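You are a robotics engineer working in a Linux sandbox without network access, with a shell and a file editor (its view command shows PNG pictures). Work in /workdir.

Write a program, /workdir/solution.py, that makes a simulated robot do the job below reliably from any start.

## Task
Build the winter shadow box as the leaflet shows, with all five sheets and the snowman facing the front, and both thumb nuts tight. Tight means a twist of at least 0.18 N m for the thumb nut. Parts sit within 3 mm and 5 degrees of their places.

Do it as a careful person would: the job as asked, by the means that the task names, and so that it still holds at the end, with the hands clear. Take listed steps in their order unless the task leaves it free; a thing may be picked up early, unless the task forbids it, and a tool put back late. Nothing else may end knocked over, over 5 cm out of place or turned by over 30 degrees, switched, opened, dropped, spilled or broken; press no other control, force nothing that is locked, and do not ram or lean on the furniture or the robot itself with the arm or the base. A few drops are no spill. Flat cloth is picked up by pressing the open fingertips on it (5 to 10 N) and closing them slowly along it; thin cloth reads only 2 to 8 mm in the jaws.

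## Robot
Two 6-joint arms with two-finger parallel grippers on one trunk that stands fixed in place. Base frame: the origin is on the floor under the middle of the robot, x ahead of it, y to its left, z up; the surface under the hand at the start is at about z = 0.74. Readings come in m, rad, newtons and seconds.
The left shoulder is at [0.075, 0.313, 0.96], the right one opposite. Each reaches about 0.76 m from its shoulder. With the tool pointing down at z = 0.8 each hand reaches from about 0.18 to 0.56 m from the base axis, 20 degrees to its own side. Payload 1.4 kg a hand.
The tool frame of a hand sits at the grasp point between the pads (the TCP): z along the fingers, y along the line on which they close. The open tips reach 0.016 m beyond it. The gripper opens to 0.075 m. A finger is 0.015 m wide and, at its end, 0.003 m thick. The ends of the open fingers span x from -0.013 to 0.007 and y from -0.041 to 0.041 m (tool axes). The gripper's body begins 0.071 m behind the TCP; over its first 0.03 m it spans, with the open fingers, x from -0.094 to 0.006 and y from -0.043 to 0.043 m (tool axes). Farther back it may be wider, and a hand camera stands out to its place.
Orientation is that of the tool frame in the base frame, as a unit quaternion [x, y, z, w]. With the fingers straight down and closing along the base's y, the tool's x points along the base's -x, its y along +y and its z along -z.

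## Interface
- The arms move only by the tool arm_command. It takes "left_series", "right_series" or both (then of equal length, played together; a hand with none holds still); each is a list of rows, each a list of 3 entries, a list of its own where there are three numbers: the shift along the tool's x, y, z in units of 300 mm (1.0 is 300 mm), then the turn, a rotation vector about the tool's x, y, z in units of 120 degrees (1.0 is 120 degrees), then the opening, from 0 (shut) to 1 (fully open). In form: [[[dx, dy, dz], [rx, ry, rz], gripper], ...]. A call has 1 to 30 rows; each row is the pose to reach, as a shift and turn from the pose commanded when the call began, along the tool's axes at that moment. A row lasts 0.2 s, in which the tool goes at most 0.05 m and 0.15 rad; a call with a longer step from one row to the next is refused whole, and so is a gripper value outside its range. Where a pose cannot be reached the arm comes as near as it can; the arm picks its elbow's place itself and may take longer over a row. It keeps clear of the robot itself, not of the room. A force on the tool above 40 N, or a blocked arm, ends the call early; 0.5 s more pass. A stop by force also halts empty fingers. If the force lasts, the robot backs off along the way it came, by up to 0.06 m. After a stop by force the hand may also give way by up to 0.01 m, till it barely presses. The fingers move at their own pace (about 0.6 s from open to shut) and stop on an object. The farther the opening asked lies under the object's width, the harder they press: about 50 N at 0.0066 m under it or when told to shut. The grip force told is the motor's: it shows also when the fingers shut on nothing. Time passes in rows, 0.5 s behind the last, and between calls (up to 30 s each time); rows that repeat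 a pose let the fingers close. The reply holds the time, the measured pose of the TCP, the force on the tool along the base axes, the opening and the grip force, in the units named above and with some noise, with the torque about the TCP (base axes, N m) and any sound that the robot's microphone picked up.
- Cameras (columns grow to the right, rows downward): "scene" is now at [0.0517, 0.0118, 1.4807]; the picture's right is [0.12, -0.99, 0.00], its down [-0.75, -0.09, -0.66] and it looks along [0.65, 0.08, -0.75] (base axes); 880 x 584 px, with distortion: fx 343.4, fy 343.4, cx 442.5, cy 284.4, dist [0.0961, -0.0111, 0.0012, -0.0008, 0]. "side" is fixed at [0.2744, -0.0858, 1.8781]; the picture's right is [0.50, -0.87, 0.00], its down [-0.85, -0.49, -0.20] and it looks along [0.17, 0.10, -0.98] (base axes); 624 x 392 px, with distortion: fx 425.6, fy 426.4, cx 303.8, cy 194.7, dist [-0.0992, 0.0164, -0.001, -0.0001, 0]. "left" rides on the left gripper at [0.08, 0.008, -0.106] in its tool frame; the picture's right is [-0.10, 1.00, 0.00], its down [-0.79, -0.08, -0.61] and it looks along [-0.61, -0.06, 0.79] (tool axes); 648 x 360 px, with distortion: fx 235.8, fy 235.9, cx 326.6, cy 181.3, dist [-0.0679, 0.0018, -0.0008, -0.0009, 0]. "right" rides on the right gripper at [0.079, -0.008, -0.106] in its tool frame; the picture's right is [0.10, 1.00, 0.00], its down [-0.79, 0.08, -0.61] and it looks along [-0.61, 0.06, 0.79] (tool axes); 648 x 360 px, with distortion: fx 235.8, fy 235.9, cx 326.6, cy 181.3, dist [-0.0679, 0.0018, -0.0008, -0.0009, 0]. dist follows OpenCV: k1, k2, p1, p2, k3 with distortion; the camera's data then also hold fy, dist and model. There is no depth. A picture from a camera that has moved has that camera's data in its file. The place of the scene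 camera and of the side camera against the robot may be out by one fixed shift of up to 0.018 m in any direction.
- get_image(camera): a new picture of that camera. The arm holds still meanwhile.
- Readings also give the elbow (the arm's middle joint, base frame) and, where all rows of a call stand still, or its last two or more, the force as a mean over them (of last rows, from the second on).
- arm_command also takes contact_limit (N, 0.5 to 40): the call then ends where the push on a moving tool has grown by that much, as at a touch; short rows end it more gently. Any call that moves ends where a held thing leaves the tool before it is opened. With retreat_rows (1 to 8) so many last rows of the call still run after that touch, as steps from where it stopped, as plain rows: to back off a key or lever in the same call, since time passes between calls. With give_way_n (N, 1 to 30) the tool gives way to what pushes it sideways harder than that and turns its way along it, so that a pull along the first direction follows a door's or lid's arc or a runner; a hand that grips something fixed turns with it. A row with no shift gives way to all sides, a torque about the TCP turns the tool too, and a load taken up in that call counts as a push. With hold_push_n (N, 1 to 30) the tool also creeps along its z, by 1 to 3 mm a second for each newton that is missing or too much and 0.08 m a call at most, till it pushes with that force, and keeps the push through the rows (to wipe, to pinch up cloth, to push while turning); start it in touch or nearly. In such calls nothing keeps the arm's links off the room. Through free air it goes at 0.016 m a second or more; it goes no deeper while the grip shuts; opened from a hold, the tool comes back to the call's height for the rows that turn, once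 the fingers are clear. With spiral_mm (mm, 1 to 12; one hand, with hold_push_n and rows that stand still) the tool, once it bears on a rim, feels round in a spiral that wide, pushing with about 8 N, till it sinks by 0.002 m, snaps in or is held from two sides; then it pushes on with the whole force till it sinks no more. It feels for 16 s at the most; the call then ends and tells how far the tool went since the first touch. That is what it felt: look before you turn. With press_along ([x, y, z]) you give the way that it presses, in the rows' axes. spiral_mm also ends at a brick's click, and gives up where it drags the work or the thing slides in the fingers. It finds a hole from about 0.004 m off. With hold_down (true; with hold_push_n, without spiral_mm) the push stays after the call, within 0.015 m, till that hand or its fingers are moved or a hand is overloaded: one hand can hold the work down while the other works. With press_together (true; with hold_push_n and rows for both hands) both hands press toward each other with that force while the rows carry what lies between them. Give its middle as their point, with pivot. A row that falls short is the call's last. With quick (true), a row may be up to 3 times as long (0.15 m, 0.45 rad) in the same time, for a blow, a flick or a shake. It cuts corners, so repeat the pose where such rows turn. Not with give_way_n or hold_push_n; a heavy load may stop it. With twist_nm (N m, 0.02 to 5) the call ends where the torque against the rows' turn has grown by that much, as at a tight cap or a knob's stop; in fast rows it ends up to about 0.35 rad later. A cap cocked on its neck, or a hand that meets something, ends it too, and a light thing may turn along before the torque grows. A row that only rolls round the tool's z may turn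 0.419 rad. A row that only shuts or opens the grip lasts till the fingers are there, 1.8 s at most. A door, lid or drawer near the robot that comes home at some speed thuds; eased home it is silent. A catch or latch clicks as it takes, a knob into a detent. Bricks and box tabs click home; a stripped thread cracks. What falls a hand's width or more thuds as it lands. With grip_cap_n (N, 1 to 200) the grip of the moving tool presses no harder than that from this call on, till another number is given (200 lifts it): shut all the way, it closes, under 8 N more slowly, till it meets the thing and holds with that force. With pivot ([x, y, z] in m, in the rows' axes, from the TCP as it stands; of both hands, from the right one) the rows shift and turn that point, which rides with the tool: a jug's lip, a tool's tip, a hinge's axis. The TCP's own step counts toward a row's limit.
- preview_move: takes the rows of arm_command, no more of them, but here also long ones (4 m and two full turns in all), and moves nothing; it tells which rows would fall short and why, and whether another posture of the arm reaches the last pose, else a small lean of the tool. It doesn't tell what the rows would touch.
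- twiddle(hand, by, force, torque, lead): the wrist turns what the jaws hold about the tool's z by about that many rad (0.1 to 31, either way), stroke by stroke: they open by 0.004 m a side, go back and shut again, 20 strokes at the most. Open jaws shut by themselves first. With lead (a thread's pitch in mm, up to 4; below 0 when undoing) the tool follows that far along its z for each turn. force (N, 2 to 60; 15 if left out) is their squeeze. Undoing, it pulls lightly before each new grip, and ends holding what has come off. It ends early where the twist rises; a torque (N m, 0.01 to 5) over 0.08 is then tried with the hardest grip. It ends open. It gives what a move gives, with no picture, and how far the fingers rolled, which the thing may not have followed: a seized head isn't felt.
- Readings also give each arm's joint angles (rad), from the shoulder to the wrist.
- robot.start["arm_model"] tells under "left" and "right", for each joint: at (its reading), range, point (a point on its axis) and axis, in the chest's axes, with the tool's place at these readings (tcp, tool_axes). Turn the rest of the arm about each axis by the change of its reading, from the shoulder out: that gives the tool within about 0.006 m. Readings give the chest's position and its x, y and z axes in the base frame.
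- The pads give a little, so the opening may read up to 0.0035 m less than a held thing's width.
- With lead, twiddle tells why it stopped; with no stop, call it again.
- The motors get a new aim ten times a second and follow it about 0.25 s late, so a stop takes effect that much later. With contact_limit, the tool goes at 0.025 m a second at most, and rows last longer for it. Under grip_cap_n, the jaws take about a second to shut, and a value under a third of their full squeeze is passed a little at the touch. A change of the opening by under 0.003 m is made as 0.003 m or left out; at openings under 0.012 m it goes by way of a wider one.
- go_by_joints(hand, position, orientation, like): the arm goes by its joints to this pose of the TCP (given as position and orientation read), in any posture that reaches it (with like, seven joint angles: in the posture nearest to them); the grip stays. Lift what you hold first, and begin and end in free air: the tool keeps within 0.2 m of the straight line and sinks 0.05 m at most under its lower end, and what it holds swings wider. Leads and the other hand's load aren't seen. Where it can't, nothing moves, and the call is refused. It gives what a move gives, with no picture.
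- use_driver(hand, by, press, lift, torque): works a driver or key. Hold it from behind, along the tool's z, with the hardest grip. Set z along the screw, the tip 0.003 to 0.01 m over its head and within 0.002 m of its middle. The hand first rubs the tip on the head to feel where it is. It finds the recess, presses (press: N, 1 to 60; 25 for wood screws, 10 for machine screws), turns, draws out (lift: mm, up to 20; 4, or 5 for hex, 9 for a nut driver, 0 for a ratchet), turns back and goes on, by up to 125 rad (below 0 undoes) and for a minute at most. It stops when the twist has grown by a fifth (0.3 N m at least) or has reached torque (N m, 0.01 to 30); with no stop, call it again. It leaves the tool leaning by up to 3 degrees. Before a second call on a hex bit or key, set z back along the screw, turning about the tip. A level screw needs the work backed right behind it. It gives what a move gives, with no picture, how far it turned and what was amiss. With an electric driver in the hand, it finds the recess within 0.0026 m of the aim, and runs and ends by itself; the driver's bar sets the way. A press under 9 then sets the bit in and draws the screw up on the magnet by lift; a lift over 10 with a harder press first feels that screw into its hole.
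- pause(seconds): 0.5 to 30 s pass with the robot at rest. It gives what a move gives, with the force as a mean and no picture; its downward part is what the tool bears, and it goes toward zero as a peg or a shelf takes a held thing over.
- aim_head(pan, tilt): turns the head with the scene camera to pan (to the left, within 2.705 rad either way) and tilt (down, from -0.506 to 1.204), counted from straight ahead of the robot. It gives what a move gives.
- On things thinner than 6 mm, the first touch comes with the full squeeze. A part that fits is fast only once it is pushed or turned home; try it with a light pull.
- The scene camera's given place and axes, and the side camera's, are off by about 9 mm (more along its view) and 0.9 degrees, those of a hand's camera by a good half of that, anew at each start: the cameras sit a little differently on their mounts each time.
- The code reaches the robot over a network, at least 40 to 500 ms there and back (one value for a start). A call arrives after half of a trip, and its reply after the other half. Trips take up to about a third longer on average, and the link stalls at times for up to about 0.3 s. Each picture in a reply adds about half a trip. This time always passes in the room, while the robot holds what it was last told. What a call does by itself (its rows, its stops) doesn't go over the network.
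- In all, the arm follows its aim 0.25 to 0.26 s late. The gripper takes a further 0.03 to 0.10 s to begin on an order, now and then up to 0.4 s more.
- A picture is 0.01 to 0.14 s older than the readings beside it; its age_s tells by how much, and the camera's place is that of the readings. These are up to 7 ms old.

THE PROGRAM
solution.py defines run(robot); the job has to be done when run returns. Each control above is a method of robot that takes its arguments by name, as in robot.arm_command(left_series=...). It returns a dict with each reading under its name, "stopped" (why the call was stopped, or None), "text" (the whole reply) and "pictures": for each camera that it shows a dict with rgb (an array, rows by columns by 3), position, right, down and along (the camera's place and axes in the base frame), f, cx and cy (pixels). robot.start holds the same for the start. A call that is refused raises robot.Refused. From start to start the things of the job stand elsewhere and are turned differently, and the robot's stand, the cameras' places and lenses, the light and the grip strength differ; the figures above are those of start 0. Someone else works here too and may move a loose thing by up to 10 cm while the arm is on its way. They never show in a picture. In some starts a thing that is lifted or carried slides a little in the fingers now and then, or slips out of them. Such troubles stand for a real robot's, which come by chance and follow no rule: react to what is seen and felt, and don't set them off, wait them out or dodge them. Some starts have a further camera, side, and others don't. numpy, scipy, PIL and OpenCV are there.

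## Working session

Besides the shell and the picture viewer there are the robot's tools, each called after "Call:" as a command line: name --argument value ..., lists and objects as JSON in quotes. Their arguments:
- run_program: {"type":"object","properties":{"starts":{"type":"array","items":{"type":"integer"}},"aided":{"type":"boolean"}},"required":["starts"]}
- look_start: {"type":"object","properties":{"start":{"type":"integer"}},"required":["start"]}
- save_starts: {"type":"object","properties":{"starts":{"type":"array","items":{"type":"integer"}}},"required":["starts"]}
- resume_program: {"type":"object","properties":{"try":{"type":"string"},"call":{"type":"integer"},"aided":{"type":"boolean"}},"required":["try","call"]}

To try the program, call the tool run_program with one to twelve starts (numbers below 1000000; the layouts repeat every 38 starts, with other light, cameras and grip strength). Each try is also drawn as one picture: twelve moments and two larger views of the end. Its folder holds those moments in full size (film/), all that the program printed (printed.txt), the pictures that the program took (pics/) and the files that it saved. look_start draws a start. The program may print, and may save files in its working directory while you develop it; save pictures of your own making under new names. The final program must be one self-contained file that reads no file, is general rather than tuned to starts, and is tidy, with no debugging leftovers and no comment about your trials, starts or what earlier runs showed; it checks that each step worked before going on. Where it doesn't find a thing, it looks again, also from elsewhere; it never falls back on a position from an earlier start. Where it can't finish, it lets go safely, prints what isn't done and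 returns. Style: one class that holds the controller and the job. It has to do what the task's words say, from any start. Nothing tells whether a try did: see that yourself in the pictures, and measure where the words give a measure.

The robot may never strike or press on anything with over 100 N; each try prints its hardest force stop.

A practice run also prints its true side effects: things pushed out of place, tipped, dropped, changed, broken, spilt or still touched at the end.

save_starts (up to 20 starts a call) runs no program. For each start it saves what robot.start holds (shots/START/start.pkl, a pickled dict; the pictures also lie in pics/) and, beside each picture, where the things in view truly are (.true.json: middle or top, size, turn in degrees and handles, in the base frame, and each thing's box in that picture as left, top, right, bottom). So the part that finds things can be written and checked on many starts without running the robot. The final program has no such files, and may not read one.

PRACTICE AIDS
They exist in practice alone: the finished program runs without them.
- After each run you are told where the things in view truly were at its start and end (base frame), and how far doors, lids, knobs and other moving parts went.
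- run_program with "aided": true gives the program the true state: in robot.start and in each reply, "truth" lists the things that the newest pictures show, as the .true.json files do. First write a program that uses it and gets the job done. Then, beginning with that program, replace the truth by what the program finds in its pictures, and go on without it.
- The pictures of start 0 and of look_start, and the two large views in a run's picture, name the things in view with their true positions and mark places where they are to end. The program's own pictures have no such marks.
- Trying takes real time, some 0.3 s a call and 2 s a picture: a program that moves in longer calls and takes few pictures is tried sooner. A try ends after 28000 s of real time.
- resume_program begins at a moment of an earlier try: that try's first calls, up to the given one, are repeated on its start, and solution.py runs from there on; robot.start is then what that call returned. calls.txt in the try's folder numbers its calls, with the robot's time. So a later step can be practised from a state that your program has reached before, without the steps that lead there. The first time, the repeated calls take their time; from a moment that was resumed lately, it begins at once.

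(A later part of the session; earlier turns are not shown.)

```bash
cd /workdir && cat src/i_handle.py
```

```text
    # ------------------------------------------------------------ picking and placing

    def grasps(self, name, at):
        """Ways to grip a thing that is at a given pose: a cost, the tool's pose, and the width between the pads.

        A way costs the more, the more it is like one that has been tried on the thing before.
        """
        part, circle_yaws, along, up = PARTS[name], np.arange(-12, 12) * 15 * DEG, 0.0, 0.0
        if part is SHEET:
            ways = [(heading(at) + s * 90 * DEG, part.width, 0.0) for s in (1, -1)]
            pitches, along = {25: 0.0, 35: 0.1, 15: 0.2, 45: 0.5}, 0.01
        elif part is ROOF:
            ways = [(heading(at) + k * 90 * DEG, 18 * MM if k % 2 else 34.4 * MM, 0.3 * (k % 2)) for k in range(4)]
            pitches = {15: 0.0, 25: 0.05, 0: 0.1, 35: 0.3}
        elif part is NUT:
            ways, pitches = [(yaw, part.width, 0.0) for yaw in circle_yaws], {0: 0.0, 15: 0.1, 28: 0.2, 40: 0.4, 47: 0.9}
        elif lies(at):
            ways = [(heading(at, 2) + (turn + skew) * DEG, part.width + abs(skew) * 0.3 * MM, abs(skew) / 10)
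                    for turn in (0, 180) for skew in (0, -20, 20)]
            pitches, up = dict.fromkeys((44, 39, 24, 12, 0, -15, -30), 0.0), 0.0015
        else:
            ways = [(yaw, part.width, 1.0 if part is SNOWMAN and abs(math.sin(yaw - heading(at))) > 0.85 else 0.0)
                    for yaw in circle_yaws]
            pitches = {25: 0.0, 35: 0.05, 12: 0.05, 45: 0.3, 0: 0.2}
        waist = apply(at, (0, along, part.waist)) + [0, 0, up]
        grasps = [(cost + extra, pose(waist + [0, 0, 0.003 * (part is NUT and pitch > 0)], aim(yaw, pitch * DEG))
                   @ pose(-PINCH), width) for yaw, width, cost in ways for pitch, extra in pitches.items()]
        tried = [T for other, T in self.tried if other == name and np.linalg.norm(T[:3, 3] - waist) < 0.03]
        return [(cost + sum(max(0.0, 0.6 - np.linalg.norm(logm(T[:3, :3].T @ old[:3, :3]))) for old in tried), T, width)
                for cost, T, width in grasps]

    @staticmethod
    def backed(T, gap):
        """The tool pose drawn back from T, both upward and along the fingers."""
        return pose(gap * unit(np.array([0, 0, 1.0]) - T[:3, 2])) @ T

    def rate(self, hand, poses, width, solids):
        """The cost of using a hand at these poses with a thing between its pads, and the opening to use there."""
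        reserve = min(self.reserve(hand, T) for T in poses)
        for gap in (0.018, 0.011) if reserve > 0 else ():
            room = self.room_at(hand, poses, width + gap, solids)
            if room > 0.0015:
                q = self.solve(hand, poses[0])
                stretch = max(0.0, 0.9 - q[2]) + 0.1 * abs(q[5]) + 0.3 * max(0.0, abs(q[4] - math.pi / 2) - 0.7)
                return stretch + 3 * max(0.0, 0.15 - reserve) + 100 * max(0.0, 0.006 - room) + 30 * (0.018 - gap), width + gap
        return math.inf, None

    def plan(self, name, at, goals, rise=0.03, first_fit=False):
        """The cheapest way to carry a thing from a pose to one of some goals with one grip.

        A goal is a cost, a pose, and whether the thing may be turned about the upright there.
        """
        best, part = SimpleNamespace(cost=math.inf), PARTS[name]
        obstacles = self.obstacles(name)
        for (cost, T, width), hand in itertools.product(sorted(self.grasps(name, at), key=lambda g: g[0]), SIDE):
            if cost >= best.cost or self.reserve(hand, T) < 0:
                continue
            pick_cost, opening = None, None
            for goal_cost, goal, end in sorted(self.endings(hand, part, inv(at) @ T, goals), key=lambda e: e[0])[:12]:
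                if pick_cost is None:
                    poses = [T, self.backed(T, 0.025), self.backed(T, 0.05), shifted(T, dz=0.03)]
                    pick_cost, opening = self.rate(hand, poses, width, obstacles)
                if cost + pick_cost + goal_cost >= best.cost:
                    break
                end_cost, release = self.rate(hand, [end, self.backed(end, 0.04), shifted(end, dz=rise)],
                                              width - 0.004, obstacles)
                if cost + pick_cost + goal_cost + end_cost < best.cost:
                    best = SimpleNamespace(cost=cost + pick_cost + goal_cost + end_cost, hand=hand, grasp=inv(at) @ T,
                                           width=width, opening=opening, goal=inv(self.box) @ goal, release=release, rise=rise, final=False)
                    if first_fit:
                        return best
        return best if best.cost < math.inf else None

    def endings(self, hand, part, grasp, goals):
        """The poses of thing and tool, within a hand's reach, in which a grasp can end at the goals."""
        for cost, goal, any_turn in goals:
            R = goal[:3, :3] @ grasp[:3, :3]
            if abs(R[2, 1]) > 0.12:
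                continue
            pitch = math.atan2(-R[2, 0], -R[2, 2])
            lean = 0.0 if lies(goal) else max(0.0, -38 * DEG - pitch)
            if pitch > (30 if part is NUT and goal[2, 3] > self.table + WALL_TOP else 50) * DEG or lean > 24 * DEG:
                continue
            stance = pose((0, 0, 12.6 * MM * math.sin(lean)), rotv(-lean * R[:, 1]) @ goal[:3, :3])
            for turn in np.arange(18) * 20 * DEG if any_turn else (0.0,):
                T = pose(goal[:3, 3], rz(turn)) @ stance
                if self.reserve(hand, T @ grasp) > 0:
                    askew = abs(wrap(heading(T) - math.pi)) if part is SNOWMAN and self.face_known else 0.0
                    yield cost + 3 * lean + 0.1 * abs(self.solve(hand, T @ grasp)[5]) + 0.5 * askew, T, T @ grasp

    def take(self, name, plan):
        """Grips a thing as planned, looking at it on the way, and lifts it."""
        hand, part = plan.hand, PARTS[name]
        self.park(OTHER[hand])
        self.grip(hand, plan.opening)
        expected = self.where(name)
        self.tried.append((name, expected @ plan.grasp))
        self.travel(hand, self.backed(expected @ plan.grasp, 0.05))
        for gap in (0.022, 0.0):
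            view = self.snap(hand)
            if not self.refit(name, view):
                raise Moved(name)
            change = untwist(inv(expected) @ self.where(name))
            if np.linalg.norm(change[:3]) > 0.009 or np.linalg.norm(change[3:]) > 0.2:
                self.tried.pop()
                raise Moved()
            goal = self.level(self.where(name) @ plan.grasp, expected @ plan.grasp)
            miss = self.approach(hand, self.backed(goal, gap), 0.0023 + gap / 4)
        print("DBG at grasp", untwist(inv(goal) @ self.tool(hand))*1000)
        width = self.grip(hand, 0.0, 50) if miss < 0.0045 else 0.0
        print("DBG gripped", width, untwist(inv(goal) @ self.tool(hand))*1000)
        if not plan.width - 0.0037 < width < plan.width + 0.003 and not (name in FIGURES and 0.02 < width < 0.033):
            self.grip(hand, plan.opening)
            self.straight(hand, self.backed(goal, 0.05))
            raise Moved(name)
        grip = inv(self.tool(hand)) @ self.where(name)
        waist = apply(grip, (0, 0, part.waist))
        if part is SHEET:
            square = rotv(np.cross(grip[:3, 0], [0, np.sign(grip[1, 0]), 0]))
            grip = pose(waist, square) @ pose(-waist) @ grip
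        grip[1, 3] -= waist[1]
        plan.origin, self.arms[hand].plan = self.things[name].pose, plan
        self.put(name, self.tool(hand) @ grip, hand)
        if not part.own:
            self.refit_held(name, self.snap(hand), resting=True)
        self.straight(hand, shifted(self.tool(hand), dz=0.03), 0.006)

    def approach(self, hand, goal, tolerance):
        """Moves the fingers forward to a pose, coming again while they end beside it. Tells how far off they end."""
        aimed = goal
        for k in range(4):
            if k:
                self.straight(hand, self.backed(aimed, 0.02), 0.008)
            self.straight(hand, aimed, 0.006)
            miss = apply(goal, PINCH) - apply(self.tool(hand), PINCH)
            print("DBG approach", miss*1000)
            if np.linalg.norm(miss * [1, 1, 0.6]) < tolerance:
                break
            aimed = pose(0.4 * miss.clip(-0.005, 0.005)) @ aimed
        return np.linalg.norm(miss)

    @staticmethod
    def level(T, planned):
        """T with the planned tilt: turned from the plan about the upright alone."""
        turn = heading(T, 1) - heading(planned, 1)
        return pose(apply(T, PINCH), rz(turn) @ planned[:3, :3]) @ pose(-PINCH)

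    def fetch(self, name, make_plan):
        """Takes a thing in hand by a plan that is made anew whenever the thing turns out to be elsewhere."""
        for _ in range(6):
            plan = make_plan()
            if plan is None:
                raise Trouble(f"no hand can carry the {name} from where it is")
            print("DBG plan", name, round(plan.cost,2), plan.hand, round(plan.opening,3), plan.goal[:3,3]*1000, dbg_angles(self.where(name) @ plan.grasp), dbg_angles(plan.goal @ plan.grasp))
            try:
                self.take(name, plan)
                return plan
            except Moved as moved:
                if moved.args:
                    self.find(name)
                if moved.args and name not in SLOTS:
                    self.examine(name)
        raise Trouble(f"the {name} cannot be gripped")

    def tool_over(self, name, plan, height):
        """The tool pose that holds a thing at some height over its goal."""
        part, grip, goal = PARTS[name], self.things[name].pose, self.box @ plan.goal
        if not part.own and not (name == "snowman" and plan.final):
            goal = closest_twin(part, goal, goal @ plan.grasp @ grip)
        return shifted(goal, dz=height) @ inv(grip)

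    def hover(self, name, plan, height, exact=True):
        """Carries a held thing to a small height over its goal, and looks how it sits in the hand."""
        hand = plan.hand
        self.travel(hand, self.tool_over(name, plan, plan.rise))
        view = self.snap(hand)
        self.sight_box(view)
        view.pose = self.tool(hand) @ self.eye(hand)
        from_head = [self.overview()] if name in SLOTS else []
        self.refit_held(name, view, *(other for other in from_head if other.anchored))
        self.straight(hand, self.tool_over(name, plan, height), 0.005)
        if exact:
            self.settle(hand, self.tool_over(name, plan, height), self.things[name].pose[:3, 3])
        print("DBG hover", untwist(inv(self.box @ plan.goal) @ self.where(name))*1000)

    def lower(self, name, plan, height, force, step=0.004):
        """Lowers a held thing to some height over its goal. Tells how far above that it has stopped."""
        self.straight(plan.hand, self.tool_over(name, plan, height), step, force=[0, 0, -force])
        print("DBG lowered", untwist(inv(self.box @ plan.goal) @ self.where(name))*1000)
        return self.where(name)[2, 3] - (self.box @ plan.goal)[2, 3] - height

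    def rest_and_measure(self, name, plan, spots):
        """Rests a held thing on the freest of some spots, where a picture shows exactly how it sits in the hand.

        Tells at which height it is seen there.
        """
        hand, obstacles = plan.hand, self.obstacles(name)
        trials = [SimpleNamespace(**{**vars(plan), "goal": spot}) for spot in spots]
        trial = max(trials, key=lambda trial: self.room_at(
            hand, [self.tool_over(name, trial, height) for height in (0, plan.rise)], self.opening(hand), obstacles))
        self.hover(name, trial, 0.008, exact=False)
        self.lower(name, trial, -0.003, 1.0)
        view = self.snap(hand)
        self.sight_box(view)
        self.put(name, self.grounded(PARTS[name], self.where(name), view.pose[:3, 3]), hand)
        self.refit_held(name, view, resting=True)
        self.straight(hand, self.within_reach(hand, self.tool_over(name, trial, plan.rise)), 0.006)
        return self.seen_height(name, view)

    def seen_height(self, name, view=None):
        """The height of a held thing, as told by where the box shows to the camera of its hand."""
        thing = self.things[name]
        if view is None:
            view = self.snap(thing.hand)
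            self.sight_box(view)
        print("DBG seen height", round((view.pose @ inv(self.eye(thing.hand)) @ thing.pose)[2, 3] * 1000 - 871, 1))
        return (view.pose @ inv(self.eye(thing.hand)) @ thing.pose)[2, 3]

    def insert(self, name, plan, above, below, tolerance, looks_right=lambda: True):
        """Lowers a held thing between two heights over its seat; while it stops too high, tries again a little aside."""
        goal, count = plan.goal, 20 if name in NUTS else 8
        for radius, angle in [(0, 0)] * 2 + [(0.9 * math.sqrt(k), 2.4 * k) for k in range(1, count)]:
            plan.goal = shifted(goal, radius * MM * math.cos(angle), radius * MM * math.sin(angle))
            self.hover(name, plan, above)
            if self.lower(name, plan, below, 2.5) < tolerance and looks_right():
                plan.goal = goal
                return
            self.straight(plan.hand, shifted(self.tool(plan.hand), dz=above - below), 0.005)
        raise Trouble(f"the {name} does not go into its place")

    def hangs_upright(self, name):
        """Looks whether a held thing has not been tipped in the fingers."""
        self.refit_held(name, self.snap(self.things[name].hand))
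        return self.where(name)[2, 2] > math.cos(9 * DEG)

    def let_go(self, hand, opening, back=0.045):
        name, here = self.held(hand), self.tool(hand)
        self.straight(hand, here)
        if name:
            self.put(name, self.where(name))
        self.grip(hand, opening)
        self.straight(hand, self.backed(here, back), 0.008)

    def free_spots(self, name):
        """Places on the board with room round them, each with a cost."""
        solids = self.solids(name, fixed=FRAME_SOLIDS[1:])
        places = [(x, y) for x in range(-96, 30, 15) for y in (131, *range(-340, -130, 15))] + [(-98, 0)]
        spots = []
        for x, y in places:
            T = self.box @ pose((x * MM, y * MM, BOARD_TOP))
            gap = distance(apply(T, [(0, 0, 0.005), (0, 0, 0.02)]), 0.0, solids)
            if gap > 0.036 and (name in NUTS or y):
                spots.append((20 * max(0.0, 0.07 - gap) + np.linalg.norm(T[:2, 3] - self.where(name)[:2, 3]), T))
        spaced = []
        for cost, T in sorted(spots, key=lambda spot: spot[0]):
            if all(np.linalg.norm(T - other) > 0.03 for _, other in spaced):
                spaced.append((cost, T))
        return spaced

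    def plan_aside(self, name, good=lambda T: True):
        """A plan that stands a thing on a free spot that is good; failing that, one that lays it down handier."""
        at, part, spots = self.where(name), PARTS[name], self.free_spots(name)
        plans = (self.plan(name, at, [(cost, T, True)]) for cost, T in spots if good(T))
        best = min(itertools.islice(filter(None, plans), 3), key=lambda plan: plan.cost, default=None)
        if best or not lies(at):
            return best
        for (_, spot), turn in itertools.product(spots, (150, 180, 120, 210, 240)):
            R = rz(turn * DEG - heading(at, 2)) @ at[:3, :3]
            T = pose(spot[:3, 3] + np.r_[-R[:2, 2] * part.height / 2, part.lying[1]], R)
            if distance(solid_points(moved_solids(T, part.solids)), 0.0, self.solids(name, fixed=FRAME_SOLIDS)) > 0.015:
                plan = self.plan(name, at, [(0.0, T, False)])
                if plan and self.plan(name, T, [(0.0, spot, True)], first_fit=True):
                    return plan
        return None

    def set_aside(self, name, plan):
        """Puts a held thing down at its plan's goal, and looks how it has come to rest."""
        self.hover(name, plan, 0.008, exact=False)
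        self.lower(name, plan, 0.0, 1.0)
        self.let_go(plan.hand, plan.release)
        if not lies(plan.goal):
            self.put(name, self.box @ pose((*plan.goal[:2, 3], BOARD_TOP), rz(heading(plan.goal))))
        self.examine(name)

    def bring(self, name, seats, rise):
        """Takes a thing in a grip that serves for one of its seats, first putting it aside as often as that needs.

        The seats are poses against the box.
        """
        def to_seat(at, first_fit=False):
            goals = [(0.0, self.box @ seat, name != "snowman" and not PARTS[name].own) for seat in seats]
            return self.plan(name, at, goals, rise=rise, first_fit=first_fit)

        def make_plan():
            plan = None if lies(self.where(name)) else to_seat(self.where(name))
            if plan:
                plan.final = True
            return plan or self.plan_aside(name, lambda T: to_seat(T @ pose(R=rz(math.pi)), True))

        for _ in range(5):
            plan = self.fetch(name, make_plan)
            if plan.final:
                return plan
            self.set_aside(name, plan)
        raise Trouble(f"the {name} cannot be brought into a grip that serves")
```

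```bash
cd /workdir && cat src/j_job.py
```

```text
    # ------------------------------------------------------------ the job

    def prepare(self):
        """Finds the box and all parts, and calibrates both arms against the box."""
        for hand in SIDE:
            self.park(hand)
        for pan in (0.0, -0.3, 0.3):
            self.note(self.robot.aim_head(pan=pan, tilt=1.0))
            view = self.snap("scene")
            if self.find_box(view) and self.sight_box(view) and self.find_sheets(view):
                break
        else:
            raise Trouble("the box and its sheets are nowhere to be seen")
        self.back = self.box[0, 3] + BOARD_HIGH[0]
        for name in ("roof", *FIGURES, *NUTS):
            self.find_in(view, name)
        for hand, s in SIDE.items():
            self.grip(hand, JAW)
            calibrated = self.calibrate_eye(hand)
            seen = 0
            for yaw, elevation, reach in ((20, 50, 0.33), (60, 60, 0.3), (-10, 35, 0.3), (35, 70, 0.28), (80, 45, 0.3),
                                          (70, 30, 0.46), (10, 55, 0.27), (45, 40, 0.27)):
                view = self.look_at(hand, apply(self.box, (-0.01, 0, 0.05)), -s * yaw * DEG, elevation * DEG, reach)
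                seen += self.sight_box(view, search=True)
                calibrated = calibrated or self.calibrate_eye(hand)
                if seen == 6:
                    break
            if seen < 3 or not calibrated:
                raise Trouble(f"the {hand} hand's camera cannot be calibrated")
            self.park(hand)
        self.back = self.box[0, 3] + BOARD_HIGH[0] + 0.01
        self.home_of_box = self.box
        self.lost = [name for name in PARTS if name not in self.things]
        return True

    def move_both(self, goals, force=None):
        """Moves both hands at once, in straight lines and about as far each; force holds what each is to exert."""
        count = max(len(between(self.tool(hand), goals[hand], 0.008, 0.04)) for hand in SIDE)
        shares = np.arange(1, count + 2).clip(max=count) / count
        paths = {hand: self.leg(hand, self.joints(hand), self.solve(hand, goals[hand]), True, shares) for hand in SIDE}
        return self.drive(paths, force and {hand: [force[hand]] * len(shares) for hand in SIDE})

    def haul(self, starts, ways, press):
        """Slides the board with both hands, which go level ways from their starts, pressing down a little.

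        The aims keep one step ahead of the slower hand, and each hand's force grows as long as it lags.
        """
        step, share = 0.012 / max(map(np.linalg.norm, ways.values())), 0.0
        force = {hand: 3.5 * unit(way) - [0, 0, press] for hand, way in ways.items()}
        for k in range(int(2 / step) + 16):
            made = {hand: apply(self.tool(hand), PINCH) - apply(starts[hand], PINCH) for hand in SIDE}
            least = min(made[hand] @ way / (way @ way) for hand, way in ways.items())
            if least > 1 - 0.6 * step:
                break
            print("DBG haul", k, round(least, 2), [((share * ways[h] - made[h])*1000).round(1).tolist() for h in SIDE], [f.round(1).tolist() for f in force.values()]) if k % 2 == 0 else 0
            for hand, way in ways.items():
                force[hand] = np.clip(force[hand] + (share * way - made[hand]) * [80, 60, 0], -14, 14)
            shares = np.linspace(share, np.clip(least + 1.3 * step, share, min(1.0, share + step)), 3)[1:]
            paths = {hand: [self.solve(hand, pose(s * way) @ starts[hand]) for s in shares] for hand, way in ways.items()}
            if not self.drive(paths, {hand: [force[hand]] * 2 for hand in SIDE}):
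                break
            share = shares[-1]
        self.move_both({hand: self.tool(hand) for hand in SIDE}, {hand: [0, 0.7 * s, 0] for hand, s in SIDE.items()})

    def find_board_again(self, expected):
        """After the board has been slid to about a known pose, lifts the hands away and has them look where it is."""
        self.state[48:] = *expected[:2, 3], heading(expected)
        self.loosen_box(0.005, 0.02)
        for hand in SIDE:
            self.straight(hand, self.within_reach(hand, shifted(self.tool(hand), dz=0.09)))
            self.park(hand)
        for _ in range(2):
            seen = 0
            for hand, s in SIDE.items():
                for yaw in (20, 60):
                    view = self.look_at(hand, apply(self.box, (0, 0, 0.06)), -s * yaw * DEG, 60 * DEG, 0.27, PARTS)
                    seen += self.sight_box(view, search=True)
                self.park(hand)
            if seen > 1:
                return
            self.find_box(self.snap("scene"))
        raise Trouble("the box is not found again")

    def draw_board_near(self):
        """Pulls the board, by the frame's walls, to where the hands reach all of the box from above."""
        shift = WORK_X - self.box[0, 3]
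        for hand in SIDE:
            self.park(hand)
        for hand in SIDE:
            self.grip(hand, 0.046)
            self.travel(hand, self.off_wall(hand, self.wall_grips()[hand]))
            self.sight_box(self.snap(hand))
        self.move_both(self.wall_grips())
        held = [0.018 < self.grip(hand, 0.0, 40) < 0.026 for hand in SIDE]
        print("DBG walls", [(round(self.opening(h), 4), untwist(inv(self.wall_grips()[h]) @ self.tool(h)) * 1000) for h in SIDE])
        before = {hand: self.at_wall(hand, apply(self.tool(hand), PINCH)) for hand in SIDE}
        if all(held):
            self.haul(before, dict.fromkeys(SIDE, np.array([shift - 0.004, 0, 0])), 2.0)
        slid = np.mean([apply(self.tool(hand), PINCH) - apply(before[hand], PINCH) for hand in SIDE], 0)
        for hand in SIDE:
            self.grip(hand, 0.05)
        self.move_both({hand: self.off_wall(hand, self.tool(hand)) for hand in SIDE})
        self.find_board_again(shifted(self.box, *slid[:2]))
        self.find("roof", *FIGURES, *NUTS)

    def at_wall(self, hand, point, lean=4 * DEG):
        """The tool pose that points along a wall, with the wrist leaning away from the other arm."""
        R = self.box[:3, :3] @ rx(-SIDE[hand] * 0.55 * lean) @ rz(-SIDE[hand] * lean) @ aim(0, 42 * DEG)
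        return pose(point, R) @ pose(-PINCH)

    def off_wall(self, hand, T):
        """A tool pose just clear of a wall that is gripped at T."""
        return self.at_wall(hand, apply(T, PINCH) + [-0.035, 0.004 * SIDE[hand], 0.015], 9 * DEG)

    def wall_grips(self):
        return {hand: self.at_wall(hand, apply(self.box, (WALL_FRONT + 0.014, s * WALL_MIDDLE, 0.05)))
                for hand, s in SIDE.items()}

    def hinders_pull(self, name):
        """Whether a loose thing would be swept along, might topple off the board, or is in the hands' way."""
        T, part = self.where(name), PARTS[name]
        solids, x, y = moved_solids(T, part.solids), *apply(inv(self.box), T[:3, 3])[:2]
        if lies(T) or x < BOARD_LOW[0] + 0.011 or y < BOARD_LOW[1] + 0.011:
            movers = moved_solids(self.box, BOARD_SOLIDS[:1]) + moved_solids(self.where("roof"), ROOF.solids)
            points = solid_points(solids)
            if any(distance(points + [way, 0, 0], 0.0, movers) < 0.015
                   for way in np.linspace(0, self.box[0, 3] - WORK_X, 12)):
                return True
        return any(self.clearance(hand, self.solve(hand, T), 0.05, solids) < 0.008
                   for hand, grip in self.wall_grips().items() for T in (grip, self.off_wall(hand, grip)))

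    def bring_box_near(self):
        """Clears the board's way and pulls it near. Tells whether the box then stands where the work is done."""
        for _ in range(8):
            if self.box[0, 3] < WORK_X + 0.015:
                return True
            name = next((name for name in FIGURES + NUTS if self.hinders_pull(name)), None)
            if name:
                self.examine(name)
                self.set_aside(name, self.fetch(name, lambda: self.plan_aside(name)))
            else:
                self.mark("cleared")  # DBG
                self.draw_board_near()
        return False

    @staticmethod
    def edge_pushes(box):
        """The tool poses in which the shut fingertips stand on the table and bear on the board's front edge."""
        return {hand: box @ pose((BOARD_LOW[0] - 0.003, s * 0.18, 0.001), ry(-5 * DEG) @ aim(-s * 90 * DEG))
                @ pose((0, 0, -0.016)) for hand, s in SIDE.items()}

    def push_board_back(self):
        """Pushes the board, by its front edge, to where it was found."""
        for _ in range(3):
            starts, goals = self.edge_pushes(shifted(self.box, dx=-0.008)), self.edge_pushes(self.home_of_box)
            ways = {hand: goals[hand][:3, 3] - starts[hand][:3, 3] for hand in SIDE}
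            if max(way[0] for way in ways.values()) < 0.02:
                return
            for hand in SIDE:
                self.park(hand)
                self.grip(hand, 0.0, 20)
            for hand, T in starts.items():
                self.travel(hand, shifted(T, dx=-0.004, dz=0.03))
                self.straight(hand, T, 0.006, force=[0, 0, -1.0])
                print("DBG touch", (self.tool(hand) - T)[:3, 3]*1000)
                starts[hand] = shifted(T, dz=self.tool(hand)[2, 3] - T[2, 3] + 0.0025)
            self.haul(starts, ways, 0.3)
            left, right = (apply(self.tool(hand), (0, 0, 0.016)) for hand in SIDE)
            edge = pose((*(left + right)[:2] / 2, self.table), rz(math.atan2(right[0] - left[0], left[1] - right[1])))
            self.move_both({hand: shifted(self.tool(hand), dx=-0.012, dz=0.012) for hand in SIDE})
            self.find_board_again(edge @ pose((0.003 - BOARD_LOW[0], 0, 0)))
            print("DBG pushed", untwist(inv(self.home_of_box) @ self.box)*1000)

    def sits(self, name):
        """Whether a part's noted pose is that of its seat."""
        T, seat = self.things[name].pose, SEATS[name][0]
        print("DBG sits", name, (T[:3, 3] - seat[:3, 3])*1000, self.dbg_error(name))
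        return np.linalg.norm(T[:3, 3] - seat[:3, 3]) < 0.0045 and not lies(T)

    def figure_sits(self, name, tolerance=3 * DEG):
        """Whether a figure stands in its ring, the snowman facing the front; None if it cannot be made out."""
        verdict, turns = None, []
        for yaw in (0, 20, -20):
            view = self.close_view(name, yaw * DEG, 40 * DEG)
            if not self.refit(name, view):
                continue
            if self.sits(name) and name != "snowman":
                return True
            if self.sits(name) and self.read_face(view, 45 * DEG):
                turns.append(wrap(heading(self.things[name].pose) - math.pi))
                if abs(np.mean(turns)) < tolerance:
                    return True
            verdict = False
        self.face_known = self.face_known and (name != "snowman" or bool(turns))
        return verdict

    def fit_figure(self, name):
        self.examine(name)
        if self.sits(name) and self.figure_sits(name):
            return True
        plan = self.bring(name, SEATS[name], 0.03)
        self.insert(name, plan, 0.011, 0.001, 0.003, lambda: self.hangs_upright(name))
        self.lower(name, plan, 0.0, 2.0)
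        self.let_go(plan.hand, plan.release)
        return self.figure_sits(name)

    def fit_sheet(self, name):
        if self.sits(name):
            return True
        plan = self.bring(name, SEATS[name], 0.118)
        self.straight(plan.hand, self.within_reach(plan.hand, shifted(self.tool(plan.hand), dz=0.1)))
        self.insert(name, plan, 0.107, 0.085, 0.006)
        if all(self.lower(name, plan, 0.0, force, 0.008) > 0.004 for force in (3.0, 7.0, 12.0)):
            raise Trouble(f"the {name} sheet sticks in its slot")
        self.let_go(plan.hand, 0.012)
        self.put(name, self.box @ SEATS[name][0])
        view = self.snap(plan.hand)
        self.sight_box(view)
        if not self.refit(name, view):
            self.find(name)
        if self.sits(name):
            self.put(name, self.box @ SEATS[name][0])
        return self.sits(name)

    def roof_sits(self):
        """Measures how the roof lies on the frame, which the sightings of the box rely on from then on."""
        self.roof_known = False
        self.roof_known = any(self.inspect("roof", yaw * DEG, 45 * DEG, 0.26) and self.sits("roof") for yaw in (0, 25))
        return self.roof_known

    def fit_roof(self, name):
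        if self.sits(name) and self.roof_sits():
            return True
        plan = self.bring(name, SEATS[name], 0.04)
        self.insert(name, plan, 0.023, 0.008, 0.004)
        if all(self.lower(name, plan, 0.0, force) > 0.003 for force in (3.0, 7.0, 12.0)):
            raise Trouble("the roof sticks on the studs")
        self.let_go(plan.hand, plan.release)
        return self.roof_sits()

    def on_stud(self, name):
        return np.linalg.norm(self.things[name].pose[:3, 3] - SEATS[name][0][:3, 3]) < 0.011

    def height_on_stud(self, name):
        """Looks from the side how far over the roof a nut sits on its stud; it is endless if the nut is not there."""
        for yaw in (None, 0.0):
            view, seat = self.close_view(name, yaw, 30 * DEG), self.box @ SEATS[name][0]
            fit = max((fit_pose([view], NUT.outline, shifted(seat, dz=up), [0.0007, 0.0007, 0.004, 0.02, 0.02, 1e-4],
                                self.solids(name), reaches=(5, 4, 3, 2, 2)) for up in (0, PERCH)),
                      key=lambda fit: fit.match)
            offset = fit.pose[:3, 3] - seat[:3, 3]
            print("DBG on stud", round(fit.match, 2), fit.count, offset*1000, self.dbg_error(name, fit.pose))
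            if fit.match > 0.65 and np.linalg.norm(offset[:2]) < 0.004:
                return offset[2]
        return math.inf

    def fit_nut(self, name):
        """Sets a nut over its stud, where it sinks as far as the thread, and screws it down."""
        if not self.on_stud(name):
            self.examine(name)
        if not self.on_stud(name):
            plan = self.bring(name, SEATS[name], 0.028)
            inward = -np.sign(plan.goal[1, 3])
            roof = self.rest_and_measure(name, plan, [shifted(plan.goal, x * MM, inward * y * MM)
                                                      for x, y in ((-18, 22), (18, 22), (0, 28), (-28, 4), (28, 4))])
            self.insert(name, plan, 0.0155, PERCH - 0.001, 0.0032, lambda: self.seen_height(name) < roof + PERCH + 0.0023)
            self.let_go(plan.hand, plan.release)
        self.put(name, self.box @ shifted(SEATS[name][0], dz=PERCH))
        if self.height_on_stud(name) == math.inf:
            self.find(name)
            return False
        self.screw_down(name)
        self.roof_sits()
        return self.height_on_stud(name) < PERCH / 2

    def over_stud(self, name, height, yaw):
        """The upright tool pose that grips a nut which is at some height on its stud."""
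        return pose(apply(self.box @ SEATS[name][0], (0, 0, height + 0.0105)), aim(yaw)) @ pose(-PINCH)

    def stroke_range(self, name, hand):
        """The yaws from which and to which a hand can turn a nut clockwise in one go."""
        reached = [min(self.reserve(hand, self.over_stud(name, height, yaw)) for height in (0, 0.008)) > 0.02
                   for yaw in STROKE_YAWS]
        runs = [[yaw for yaw, _ in run] for good, run in itertools.groupby(zip(STROKE_YAWS, reached), lambda pair: pair[1])
                if good]
        run = max(runs, key=len, default=[0.0])
        spare = max(0.0, run[-1] - run[0] - 3.7) / 2
        return run[-1] - spare, run[0] + spare

    def roll(self, hand, name, height, start, end, push=0.0, **options):
        """Turns a hand about a stud. Tells whether it came to the end."""
        yaws = np.linspace(start, end, 1 + math.ceil(abs(end - start) / 0.135))
        path = [self.solve(hand, self.over_stud(name, height, yaw)) for yaw in (*yaws[1:], end)]
        return self.drive({hand: path}, {hand: [np.array([0, 0, -push])] * len(path)}, **options)

    def yaw(self, hand, near_to):
        return near_to + wrap(heading(self.tool(hand), 1) - math.pi / 2 - near_to)

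    def screw_down(self, name):
        """Turns a nut down its thread, stroke by stroke, and tightens it."""
        hand = max(SIDE, key=lambda hand: np.subtract(*self.stroke_range(name, hand))
                   + SIDE[hand] * (self.box @ SEATS[name][0])[1, 3])
        (start, end), height = self.stroke_range(name, hand), PERCH
        print("DBG strokes", hand, round(start/DEG), round(end/DEG))
        if start - end < 1.0:
            raise Trouble(f"no hand can turn the {name}")
        self.park(OTHER[hand])
        self.grip(hand, 0.044)
        self.travel(hand, self.within_reach(hand, self.over_stud(name, height + 0.025, start)))
        self.sight_box(self.snap(hand))
        self.straight(hand, self.over_stud(name, height, start), 0.006)
        tight = False
        for _ in range(math.ceil(60 / (start - end))):
            if not 0.02 < self.grip(hand, 0.0) < 0.028:
                break
            free = self.roll(hand, name, height, start, end, 1.5, twist_nm=0.25)
            print("DBG stroke", free, self.reading[hand + "_ft_torque"], self.reading[hand + "_ft_force"], round(self.opening(hand),4), untwist(inv(self.over_stud(name, height, end)) @ self.tool(hand))[:3]*1000)
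            if not free or self.reading[hand + "_ft_torque"][2] > 0.2:
                tight = self.tighten(hand, name, height, end)
            yaw = self.yaw(hand, (start + end) / 2)
            height = max(0.0, height - THREAD_PITCH * (start - yaw) / (2 * math.pi))
            self.straight(hand, self.tool(hand))
            self.grip(hand, 0.04)
            if tight:
                break
            self.roll(hand, name, height, yaw, start)
        self.grip(hand, 0.044)
        self.put(name, self.box @ shifted(SEATS[name][0], dz=0.0 if tight else PERCH))
        self.straight(hand, self.within_reach(hand, shifted(self.tool(hand), dz=0.03)), 0.006)
        if not tight:
            raise Trouble(f"the {name} does not come tight")

    def tighten(self, hand, name, height, end):
        """Turns a gripped nut on in small steps, as far as the stroke's end. Tells whether it is tight.

        The torque that is read includes the wrist's friction; the pads slip at about 0.55 N m.
        """
        yaw, torques = self.yaw(hand, end + 1.8), [0.0]
        while len(torques) < 16 and yaw > end - 0.03 and min(torques[-2:]) < 0.4:
            yaw -= 3 * DEG
            self.roll(hand, name, height, yaw + 3 * DEG, yaw, 1.5)
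            torques.append(self.reading[hand + "_ft_torque"][2])
        print("DBG torques", torques)
        return sorted(torques + [0.0])[-2] > (0.33 if len(torques) == 16 else 0.399)

    def insist(self, step, *arguments):
        """Repeats a step until it tells that it has worked; each time the hands are emptied and lost things found first."""
        for _ in range(6):
            try:
                self.empty_hands()
                self.find()
                if step(*arguments):
                    return
            except Trouble as trouble:
                print(f"Starting over: {trouble}")
                traceback.print_exc(file=__import__("sys").stdout)  # DBG
        self.lost = []
        raise Trouble(" ".join(["giving up the step:", *step.__name__.split("_"), *arguments]))

    def complete(self, name):
        self.insist(self.fit_figure if name in FIGURES else self.fit_sheet if name in SLOTS
                    else self.fit_nut if name in NUTS else self.fit_roof, name)
        self.done.append(name)

    def empty_hands(self):
        """Returns what the hands hold to where it was taken from, and opens fingers that are shut on anything else."""
        for hand, arm in self.arms.items():
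            name, plan = self.held(hand), arm.plan
            if name:
                plan.goal, plan.rise, plan.final = plan.origin, 0.03, False
                self.hover(name, plan, 0.018, exact=name in SLOTS)
                self.lower(name, plan, 0.0, 1.5)
                self.let_go(hand, plan.opening)
            elif arm.jaw == 0:
                self.grip(hand, self.opening(hand) + 0.016)

    def attempt(self, step, *arguments):
        """Runs a step. Tells whether it came to its end, and says why if not."""
        try:
            step(*arguments)
            return True
        except Exception as trouble:
            print(f"{step.__name__.replace('_', ' ')} failed: {trouble}")
            traceback.print_exc(file=__import__("sys").stdout)  # DBG
            return False

    def build(self):
        self.insist(self.prepare)
        self.mark("prepared")  # DBG
        self.insist(self.bring_box_near)
        self.mark("pulled")  # DBG
        for name in SEATS:
            self.complete(name)
            self.mark(name)  # DBG

    def check_figures(self):
        for name in FIGURES:
            if name in self.done and self.figure_sits(name, 4.5 * DEG) is False:
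                self.done.remove(name)
                self.complete(name)

    def work(self):
        self.attempt(self.build)
        self.attempt(self.empty_hands)
        if self.home_of_box is not None:
            self.attempt(self.push_board_back)
            self.attempt(self.check_figures)
        for hand in SIDE:
            self.attempt(self.park, hand)
        missing = [name for name in SEATS if name not in self.done]
        print("Not done: " + ", ".join(missing) if missing else "The shadow box is built and both nuts are tight.")
```

```bash
cd /workdir && cat src/e_control.py && cat src/f_look.py && cat dev.py | head -120
```

```text
# ---------------------------------------------------------------- the controller and the job

# The calibration holds for each arm: joint offsets, joint play, the shoulder's twist and the camera's twist.
# Behind both arms stand x, y and yaw of the box.
BLOCK = {"left": 0, "right": 24}
ARM_MEAN = np.r_[np.zeros(6), -3e-3, -1.7e-3, -0.5e-3, np.zeros(15)]
ARM_SPREAD = np.r_[0.012, 0.02, 0.02, 0.06, 0.05, 0.03, [0.7e-3] * 6, [0.015] * 3, [0.02] * 3, [0.005] * 3, [0.008] * 3]
PINCH = np.array([-1, 0, 9]) * MM
WORK_X = 0.385
STROKE_YAWS = np.arange(-180, 181, 4) * DEG


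class Trouble(Exception):
    """A step cannot be done from where things are now."""


class Blocked(Trouble):
    """A hand cannot get to where it is wanted."""


class Moved(Trouble):
    """A thing is not where the plan had it; one that is named has to be searched for."""


class ShadowBoxBuilder:
    def __init__(self, robot):
        self.robot = robot
        self.reading = robot.start
        self.table = 0.74
        self.state = np.r_[ARM_MEAN, ARM_MEAN, 1.0, 0, 0]
        self.doubt = np.diag(np.r_[ARM_SPREAD, ARM_SPREAD, 1e-4, 1e-4, 1e-4] ** 2)
        self.arms = {}
        for hand in SIDE:
            q = self.read_joints(hand)
            self.arms[hand] = SimpleNamespace(
                sent=self.read_tool(hand), sure=True, q=q, play=np.zeros(6), strain=np.zeros(6), lag=LAG.copy(), plan=None,
                jaw=self.opening(hand), eye=inv(forward(hand, q)) @ make_view(robot.start["pictures"][hand]).pose)
        self.things = {}
        self.done, self.lost, self.tried = [], [], []
        self.face_known = self.roof_known = False
        self.back = math.inf
        self.home_of_box = None
        self.random = np.random.default_rng(0)

    # ------------------------------------------------------------ readings and calibration

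    def read_tool(self, hand):
        return pose(self.reading[hand + "_position"],
                    Rotation.from_quat(self.reading[hand + "_orientation"]).as_matrix())

    def read_joints(self, hand):
        return sharpened(hand, np.delete(self.reading[hand + "_joint angles"], 2), self.read_tool(hand), (5.0, 0.8))

    def opening(self, hand):
        return self.reading[hand + "_opening"]

    def errors(self, hand):
        return self.state[BLOCK[hand]:BLOCK[hand] + 24].reshape(4, 6)

    def mount(self, hand):
        shoulder = pose(SHOULDER * [1, SIDE[hand], 1])
        return shoulder @ twist(self.errors(hand)[2]) @ inv(shoulder)

    def joints(self, hand):
        """The joints' true angles."""
        arm, (offsets, play) = self.arms[hand], self.errors(hand)[:2]
        return arm.q + offsets + sag(hand, arm.q) + play * arm.play

    def tool(self, hand, q=None):
        return self.mount(hand) @ forward(hand, self.joints(hand) if q is None else q)

    def eye(self, hand):
        return self.arms[hand].eye @ twist(self.errors(hand)[3])

    def solve(self, hand, T):
        return inverse(hand, inv(self.mount(hand)) @ T)

    def reserve(self, hand, T):
        """The room that the joints have left at a tool pose; below zero it is out of reach."""
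        return slack(self.solve(hand, T) - self.errors(hand)[0]) - 0.03

    @property
    def box(self):
        return pose((self.state[48], self.state[49], self.table), rz(self.state[50]))

    def learn(self, measure, noise):
        """One step of an iterated Kalman filter; measure() gives the miss and its slope at the present state."""
        before = self.state.copy()
        for _ in range(3):
            miss, slope = measure()
            gain = self.doubt @ slope.T @ np.linalg.inv(slope @ self.doubt @ slope.T + noise)
            self.state = before + gain @ (miss + slope @ (self.state - before))
        print("DBG d2", round(float((m:=miss + slope @ (self.state - before)) @ np.linalg.solve(slope @ self.doubt @ slope.T + noise, m))), end=" ")
        self.doubt = self.doubt - gain @ slope @ self.doubt
        self.doubt = (self.doubt + self.doubt.T) / 2

    def loosen_box(self, shift, turn):
        self.doubt[48:, 48:] += np.diag([shift, shift, turn]) ** 2

    def box_in_camera(self, hand):
        """Where the hand's camera should see the box, and how that twists with the state."""
        first, mount, box = BLOCK[hand], self.mount(hand), self.box
        T, points, axes = skeleton(hand, self.joints(hand))
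        camera = mount @ T @ self.eye(hand)
        slope = np.zeros((6, len(self.state)))
        joints = jacobian(box, apply(mount, points), axes @ mount[:3, :3].T)
        slope[:, first:first + 12] = -np.hstack([joints, joints * self.arms[hand].play])
        for column, frame in ((12, pose(apply(mount, points[0]))), (18, camera)):
            slope[:3, first + column:first + column + 3] = -box[:3, :3].T @ frame[:3, :3]
            slope[:, first + column + 3:first + column + 6] = -jacobian(box, frame[:3, 3], frame[:3, :3].T)
        slope[:2, 48:50], slope[5, 50] = box[:2, :2].T, 1
        return inv(camera) @ box, slope

    # ------------------------------------------------------------ moving

    def note(self, reply):
        self.reading = reply
        for hand, arm in self.arms.items():
            self.follow(arm, self.read_joints(hand))

    @staticmethod
    def follow(arm, q):
        arm.play, arm.q = np.clip(arm.play + (q - arm.q) / PLAY, -1, 1), q

    def send(self, series, **options):
        """Plays poses, given as the readings count them, to the motors. Tells whether all of them ran."""
        rows = {}
        for hand, poses in series.items():
            arm = self.arms[hand]
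            steps = [untwist(inv(arm.sent) @ T) for T in poses]
            rows[hand + "_series"] = [[list(step[:3] / 0.3), list(step[3:] / (120 * DEG)), min(1.0, arm.jaw / JAW)]
                                      for step in steps]
        reply = self.robot.arm_command(**rows, **options)
        self.note(reply)
        for hand, poses in series.items():
            self.arms[hand].sent = poses[-1]
        complete = not reply["stopped"] and "short" not in reply["text"]
        if not complete:
            print("DBG stop", reply["stopped"], [l for l in reply["text"].split("\n") if l.split(":")[0] not in reply or "short" in l])
        for hand in series:
            if not (complete and self.arms[hand].sure):
                self.regain(hand)
        for hand in SIDE:
            name = self.held(hand)
            if name and self.opening(hand) < 0.0015:
                self.put(name, self.where(name))
                self.lost.append(name)
                raise Trouble(f"the {name} has slipped out of the fingers")
        return complete

    def regain(self, hand):
        """After a call that ended early, makes the commanded pose a known one again."""
        arm, here = self.arms[hand], self.read_tool(hand)
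        arm.sent, arm.strain, arm.sure = here, np.zeros(6), True
        try:
            self.note(self.robot.go_by_joints(
                hand=hand, position=list(here[:3, 3]), orientation=list(Rotation.from_matrix(here[:3, :3]).as_quat()),
                like=self.reading[hand + "_joint angles"]))
        except self.robot.Refused:
            arm.sure = False

    def commands(self, hand, path, forces=None):
        """Motor angles that carry the joints along a path of true angles in spite of friction and play.

        forces holds for each step the force, in the base frame, that the fingertips are to exert.
        """
        arm = self.arms[hand]
        offsets, play = self.errors(hand)[:2]
        lead = inverse(hand, arm.sent) - arm.q - arm.strain
        push = np.clip(lead / np.where(lead > 0, *arm.lag), -1, 1)
        last, result = self.joints(hand), []
        for k, q in enumerate(path):
            push, last = np.clip(push + (q - last) / 0.002, -1, 1), q
            arm.strain = np.zeros(6)
            if forces is not None:
                T, points, axes = skeleton(hand, q)
                arm.strain = np.cross(axes, apply(T, PINCH) - points) @ forces[k] / STIFFNESS
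            lag = np.where(push > 0, *arm.lag) - play
            result.append(q - offsets - sag(hand, q - offsets) + push * lag + arm.strain)
        return result

    def play_out(self, commands, **options):
        """Sends motor angles for one hand or both, with rows put in between where a step is too long."""
        last = {hand: self.arms[hand].sent for hand in commands}
        series = {hand: [] for hand in commands}
        for row in zip(*commands.values()):
            goals = {hand: forward(hand, np.clip(q, Q_LOW, Q_HIGH)) for hand, q in zip(commands, row)}
            ways = {hand: between(last[hand], goals[hand], 0.047, 0.14) for hand in commands}
            for hand, way in ways.items():
                series[hand] += way + way[-1:] * (max(map(len, ways.values())) - len(way))
            last = goals
        count = max(map(len, series.values()))
        return all(self.send({hand: poses[k:k + 30] for hand, poses in series.items()}, **options)
                   for k in range(0, count, 30))

    def drive(self, paths, forces=None, **options):
        commands = {hand: self.commands(hand, path, forces and forces[hand]) for hand, path in paths.items()}
        for hand, path in paths.items():
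            for q in path[:-3]:
                self.follow(self.arms[hand], q - self.errors(hand)[0] - sag(hand, q))
        done = self.play_out(commands, **options)
        for hand, path in paths.items() if done and not forces else ():
            self.learn_lag(hand, np.diff(path, axis=0)[-4:])
        return done

    def learn_lag(self, hand, steps):
        """Notes how far friction keeps those joints behind that have just made their last steps in one direction."""
        arm = self.arms[hand]
        lead = inverse(hand, arm.sent) - arm.q
        for lag, usual, way in zip(arm.lag, LAG, (1, -1)):
            steady = (way * steps > -1e-4).all(0) & (way * steps.sum(0) > 0.012)
            lag += 0.3 * steady * (np.clip(way * lead, 0.3 * usual, 2.5 * usual) - lag)

    def straight(self, hand, goal, step=0.012, force=None, start=None):
        """Moves the tool in a straight line, towards the end of it pushing with force if that is given."""
        way = between(self.tool(hand) if start is None else start, goal, step, 5 * step)
        way += way[-1:] * (1 if force is None else 3)
        if min(self.reserve(hand, T) for T in way) < -0.06:
            raise Blocked(f"the {hand} hand does not reach {goal[:3, 3].round(3)}")
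        shares = np.clip(np.arange(4 - len(way), 4) / 3, 0, 1)
        return self.drive({hand: [self.solve(hand, T) for T in way]},
                          None if force is None else {hand: np.outer(shares, force)})

    def grip(self, hand, opening, force=200):
        self.arms[hand].jaw = opening
        self.send({hand: [self.arms[hand].sent]}, grip_cap_n=force)
        return self.opening(hand)

    def settle(self, hand, goal, point=PINCH, tolerance=0.7 * MM):
        """Brings a point that rides with the tool over its place at the goal.

        A joint cannot creep, so the wrist's joints step back a little and come again to where they are needed.
        """
        arm, target, bias = self.arms[hand], apply(goal, point), np.zeros(6)
        for _ in range(5):
            here, q = self.tool(hand), self.joints(hand)
            miss = target - apply(here, point)
            if np.linalg.norm(miss[:2]) < tolerance and abs(miss[2]) < 3 * MM:
                return True
            _, points, axes = skeleton(hand, q)
            slope = np.cross(axes, apply(here, point) - points).T
            if np.linalg.norm(miss) > 4 * MM or np.linalg.svd(slope[:2, 3:5])[1][-1] < 0.07:
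                self.straight(hand, goal, 0.004, start=shifted(goal, dz=0.008))
                continue
            change = np.zeros(6)
            change[3:5] = np.linalg.solve(slope[:2, 3:5], miss[:2])
            way = np.where(slope[2] > 0.03, -1, np.where(slope[2] < -0.03, 1, np.sign(change))) * (np.abs(change) > 1e-3)
            there = arm.q + way * (change * way + np.where(way > 0, *arm.lag) + bias)
            back = arm.q + way * (np.minimum(change * way, 0) - np.where(way < 0, *arm.lag) - 0.014)
            self.play_out({hand: [back, back, (back + 2 * there) / 3, there, there]})
            bias += 0.6 * way * np.clip(q + change - self.joints(hand), -0.005, 0.005)
        return False
    # ------------------------------------------------------------ looking

    def mark_robot(self, view):
        view.covered[:] = 0
        for hand in SIDE:
            T, own = self.tool(hand), hand == view.camera
            for block in hand_blocks(hand, self.opening(hand))[:9 if own else None]:
                cover(view, apply(T, spread(block, 0.03)), 3 if own else 5)
            if not own:
                joints = apply(self.mount(hand), skeleton(hand, self.joints(hand))[1])
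                cube = 0.04 * np.array(list(itertools.product((-1, 1), repeat=3)))
                for a, b in zip(joints[1:4], joints[2:5]):
                    cover(view, np.vstack([a + cube, b + cube]), 2)

    def snap(self, camera):
        """A view, taken once the arm is steady, whose pose is calibrated and in which the robot's parts are marked."""
        for _ in range(4):
            view = make_view(self.robot.get_image(camera=camera)["pictures"][camera])
            view.camera = camera
            if camera not in SIDE:
                break
            arm, before = self.arms[camera], self.tool(camera)
            self.follow(arm, sharpened(camera, arm.q, view.pose @ inv(arm.eye), (12.0, 6.0)))
            view.pose = self.tool(camera) @ self.eye(camera)
            if np.linalg.norm(self.tool(camera)[:3, 3] - before[:3, 3]) < 0.0015:
                break
        self.mark_robot(view)
        return view

    def calibrate_eye(self, hand):
        """Finds how the camera sits on its hand, from the outline of the open fingers."""
        view, outline = self.snap(hand), finger_outline(self.opening(hand))
        view.covered[:] = 0
        tool = self.tool(hand)
        fits = [fit_pose([view], lambda eye: outline, tool @ pose(np.array(shift) * 4 * MM), [0.012] * 3 + [0.02] * 3,
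                         reaches=(10, 7, 5, 3, 2, 2)) for shift in itertools.product((-1, 1), repeat=3)]
        best = max(fits, key=lambda fit: fit.match)
        if best.match < 0.8:
            return False
        seen = inv(view.pose) @ best.pose

        def measure():
            eye, slope = self.eye(hand), np.zeros((6, len(self.state)))
            slope[:3, BLOCK[hand] + 18:BLOCK[hand] + 21] = -eye[:3, :3]
            slope[:, BLOCK[hand] + 21:BLOCK[hand] + 24] = -jacobian(np.eye(4), eye[:3, 3], eye[:3, :3].T)
            return untwist(eye @ seen), slope

        self.learn(measure, 3 * np.linalg.inv(best.information + np.eye(6)))
        return True

    def sight_box(self, view, search=False):
        """Finds the box in a view and corrects the view's pose by it; a hand's view also teaches the calibration."""
        box, solids, roof = self.box, self.solids(), self.things["roof"].pose if self.roof_known else None
        span = 0.07 if view.camera not in SIDE else 0.15 if search else 0.0
        fit = fit_box(view, box, solids, span, roof)
        if not span and fit.match < 0.74 and fit.count >= 90:
            fit = max(fit, fit_box(view, box, solids, 0.03, roof), key=lambda fit: fit.match)
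        print('DBG sight', view.camera, span, round(fit.match,2), fit.count, untwist(inv(box) @ fit.pose)*1000)
        if fit.count < 90 or fit.match < (0.74 if roof is None else 0.68 if span else 0.58):
            return False
        seen = inv(view.pose) @ fit.pose
        view.pose = box @ inv(seen)
        if view.camera in SIDE:
            def measure():
                expected, slope = self.box_in_camera(view.camera)
                return untwist(inv(expected) @ seen), slope

            self.loosen_box(0.2 * MM, 0.5e-3)
            noise = 2 * np.linalg.inv(fit.information + np.eye(6)) + np.diag([0.5 * MM] * 3 + [0.002] * 3) ** 2
            self.learn(measure, noise)
            view.pose = self.box @ inv(seen)
        return True


import pickle, base64, traceback, time, zlib
np.set_printoptions(precision=1, suppress=True, linewidth=200, legacy='1.25')
TRUE = {"snowman": "snowman", "fir": "fir figure", "roof": "roof", "first nut": "nut", "second nut": "nut"}
def dbg_angles(T): return 'yaw %.0f pitch %.0f' % (wrap(heading(T, 1) - math.pi / 2) / DEG, math.atan2(-T[2, 0], -T[2, 2]) / DEG)
class Counted:
    def __init__(s, robot, n=0): s.r, s.n, s.start, s.Refused, s.truth = robot, n, robot.start, robot.Refused, robot.start.get('truth', [])
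    def __getattr__(s, k):
        def call(**kw):
            r = getattr(s.r, k)(**kw)
            s.n += 1
            if k == 'get_image': s.truth = r.get('truth', [])
            return r
        return call
class Dev(ShadowBoxBuilder):
    views = []; log = []
    def snap(self, camera):
        v = super().snap(camera); print(f'[{self.robot.n} p{len(Dev.views)}]', end=' ')
        Dev.views.append((camera, cv2.imencode('.png', v.rgb)[1], {k: x for k, x in vars(v).items() if k not in ('rgb', 'soft', 'covered')}, self.robot.truth, pickle.dumps(self.pack())))
        return v
    def send(self, series, **o):
        r = super().send(series, **o)
        for h in series: Dev.log.append((h, inverse(h, self.arms[h].sent), self.arms[h].q, self.reading[h + '_ft_force'], self.reading[h + '_ft_torque']))
        return r
    def pack(self): return {k: v for k, v in vars(self).items() if k != 'robot'}
    def mark(self, tag):
        print(f'\n=== {tag} call {self.robot.n} clock {self.reading["clock"]} cpu {time.process_time():.0f}')
        pickle.dump(self.pack(), open(f'state_{self.robot.n}.pkl', 'wb'))
    def dbg_error(self, name, T=None):
        """truth minus estimate (mm), both taken against the box; then yaw and tilt"""
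        T = self.where(name) if T is None else T
        ts = [t for t in self.robot.truth if TRUE.get(name, name + ' sheet') in t['name']]
        if not ts: return ''
        for f in self.robot.truth:
            if 'box frame' in f['name']: self.gauge = pose((*f['centre'][:2], .74), rz((f['yaw'] + 90) * DEG))
        if not hasattr(self, 'gauge') or np.shape(self.gauge) != (4, 4): return ''
        T = inv(self.box) @ T; c = apply(T, (0, 0, ts[0]['size'][2] / 2)); G = inv(self.gauge)
        t = min(ts, key=lambda t: np.linalg.norm(c - apply(G, t['centre'])))
        return f"TRUE {(apply(G, t['centre']) - c) * 1000} yaw {wrap((t['yaw'] - 90) * DEG + heading(G)) / DEG:.0f} vs {heading(T) / DEG:.1f} tilt {t['tilt']} vs {math.acos(min(1, T[2, 2])) / DEG:.0f}"
def run(robot):
    import sys
    out = sys.stdout; sys.stdout = open('log.txt', 'w', buffering=1)
    b = Dev.__new__(Dev)
    if STATE: vars(b).update(pickle.loads(zlib.decompress(base64.b64decode(STATE)))); b.robot = Counted(robot, CALL)
    else: b.__init__(Counted(robot))
    try: body(b)
    except Exception: print(traceback.format_exc())
    finally:
        b.mark('end'); pickle.dump((Dev.views, Dev.log), open('rec.pkl', 'wb')); sys.stdout.close(); sys.stdout = out
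        lines = open('log.txt').read().splitlines()
        print('\n'.join(l[:110] for l in lines if any(k in l for k in ('Starting over', 'failed:', 'Not done', 'is built', '=== end', 'thing left', 'passed its limit', 'was blocked')))[-900:])
```

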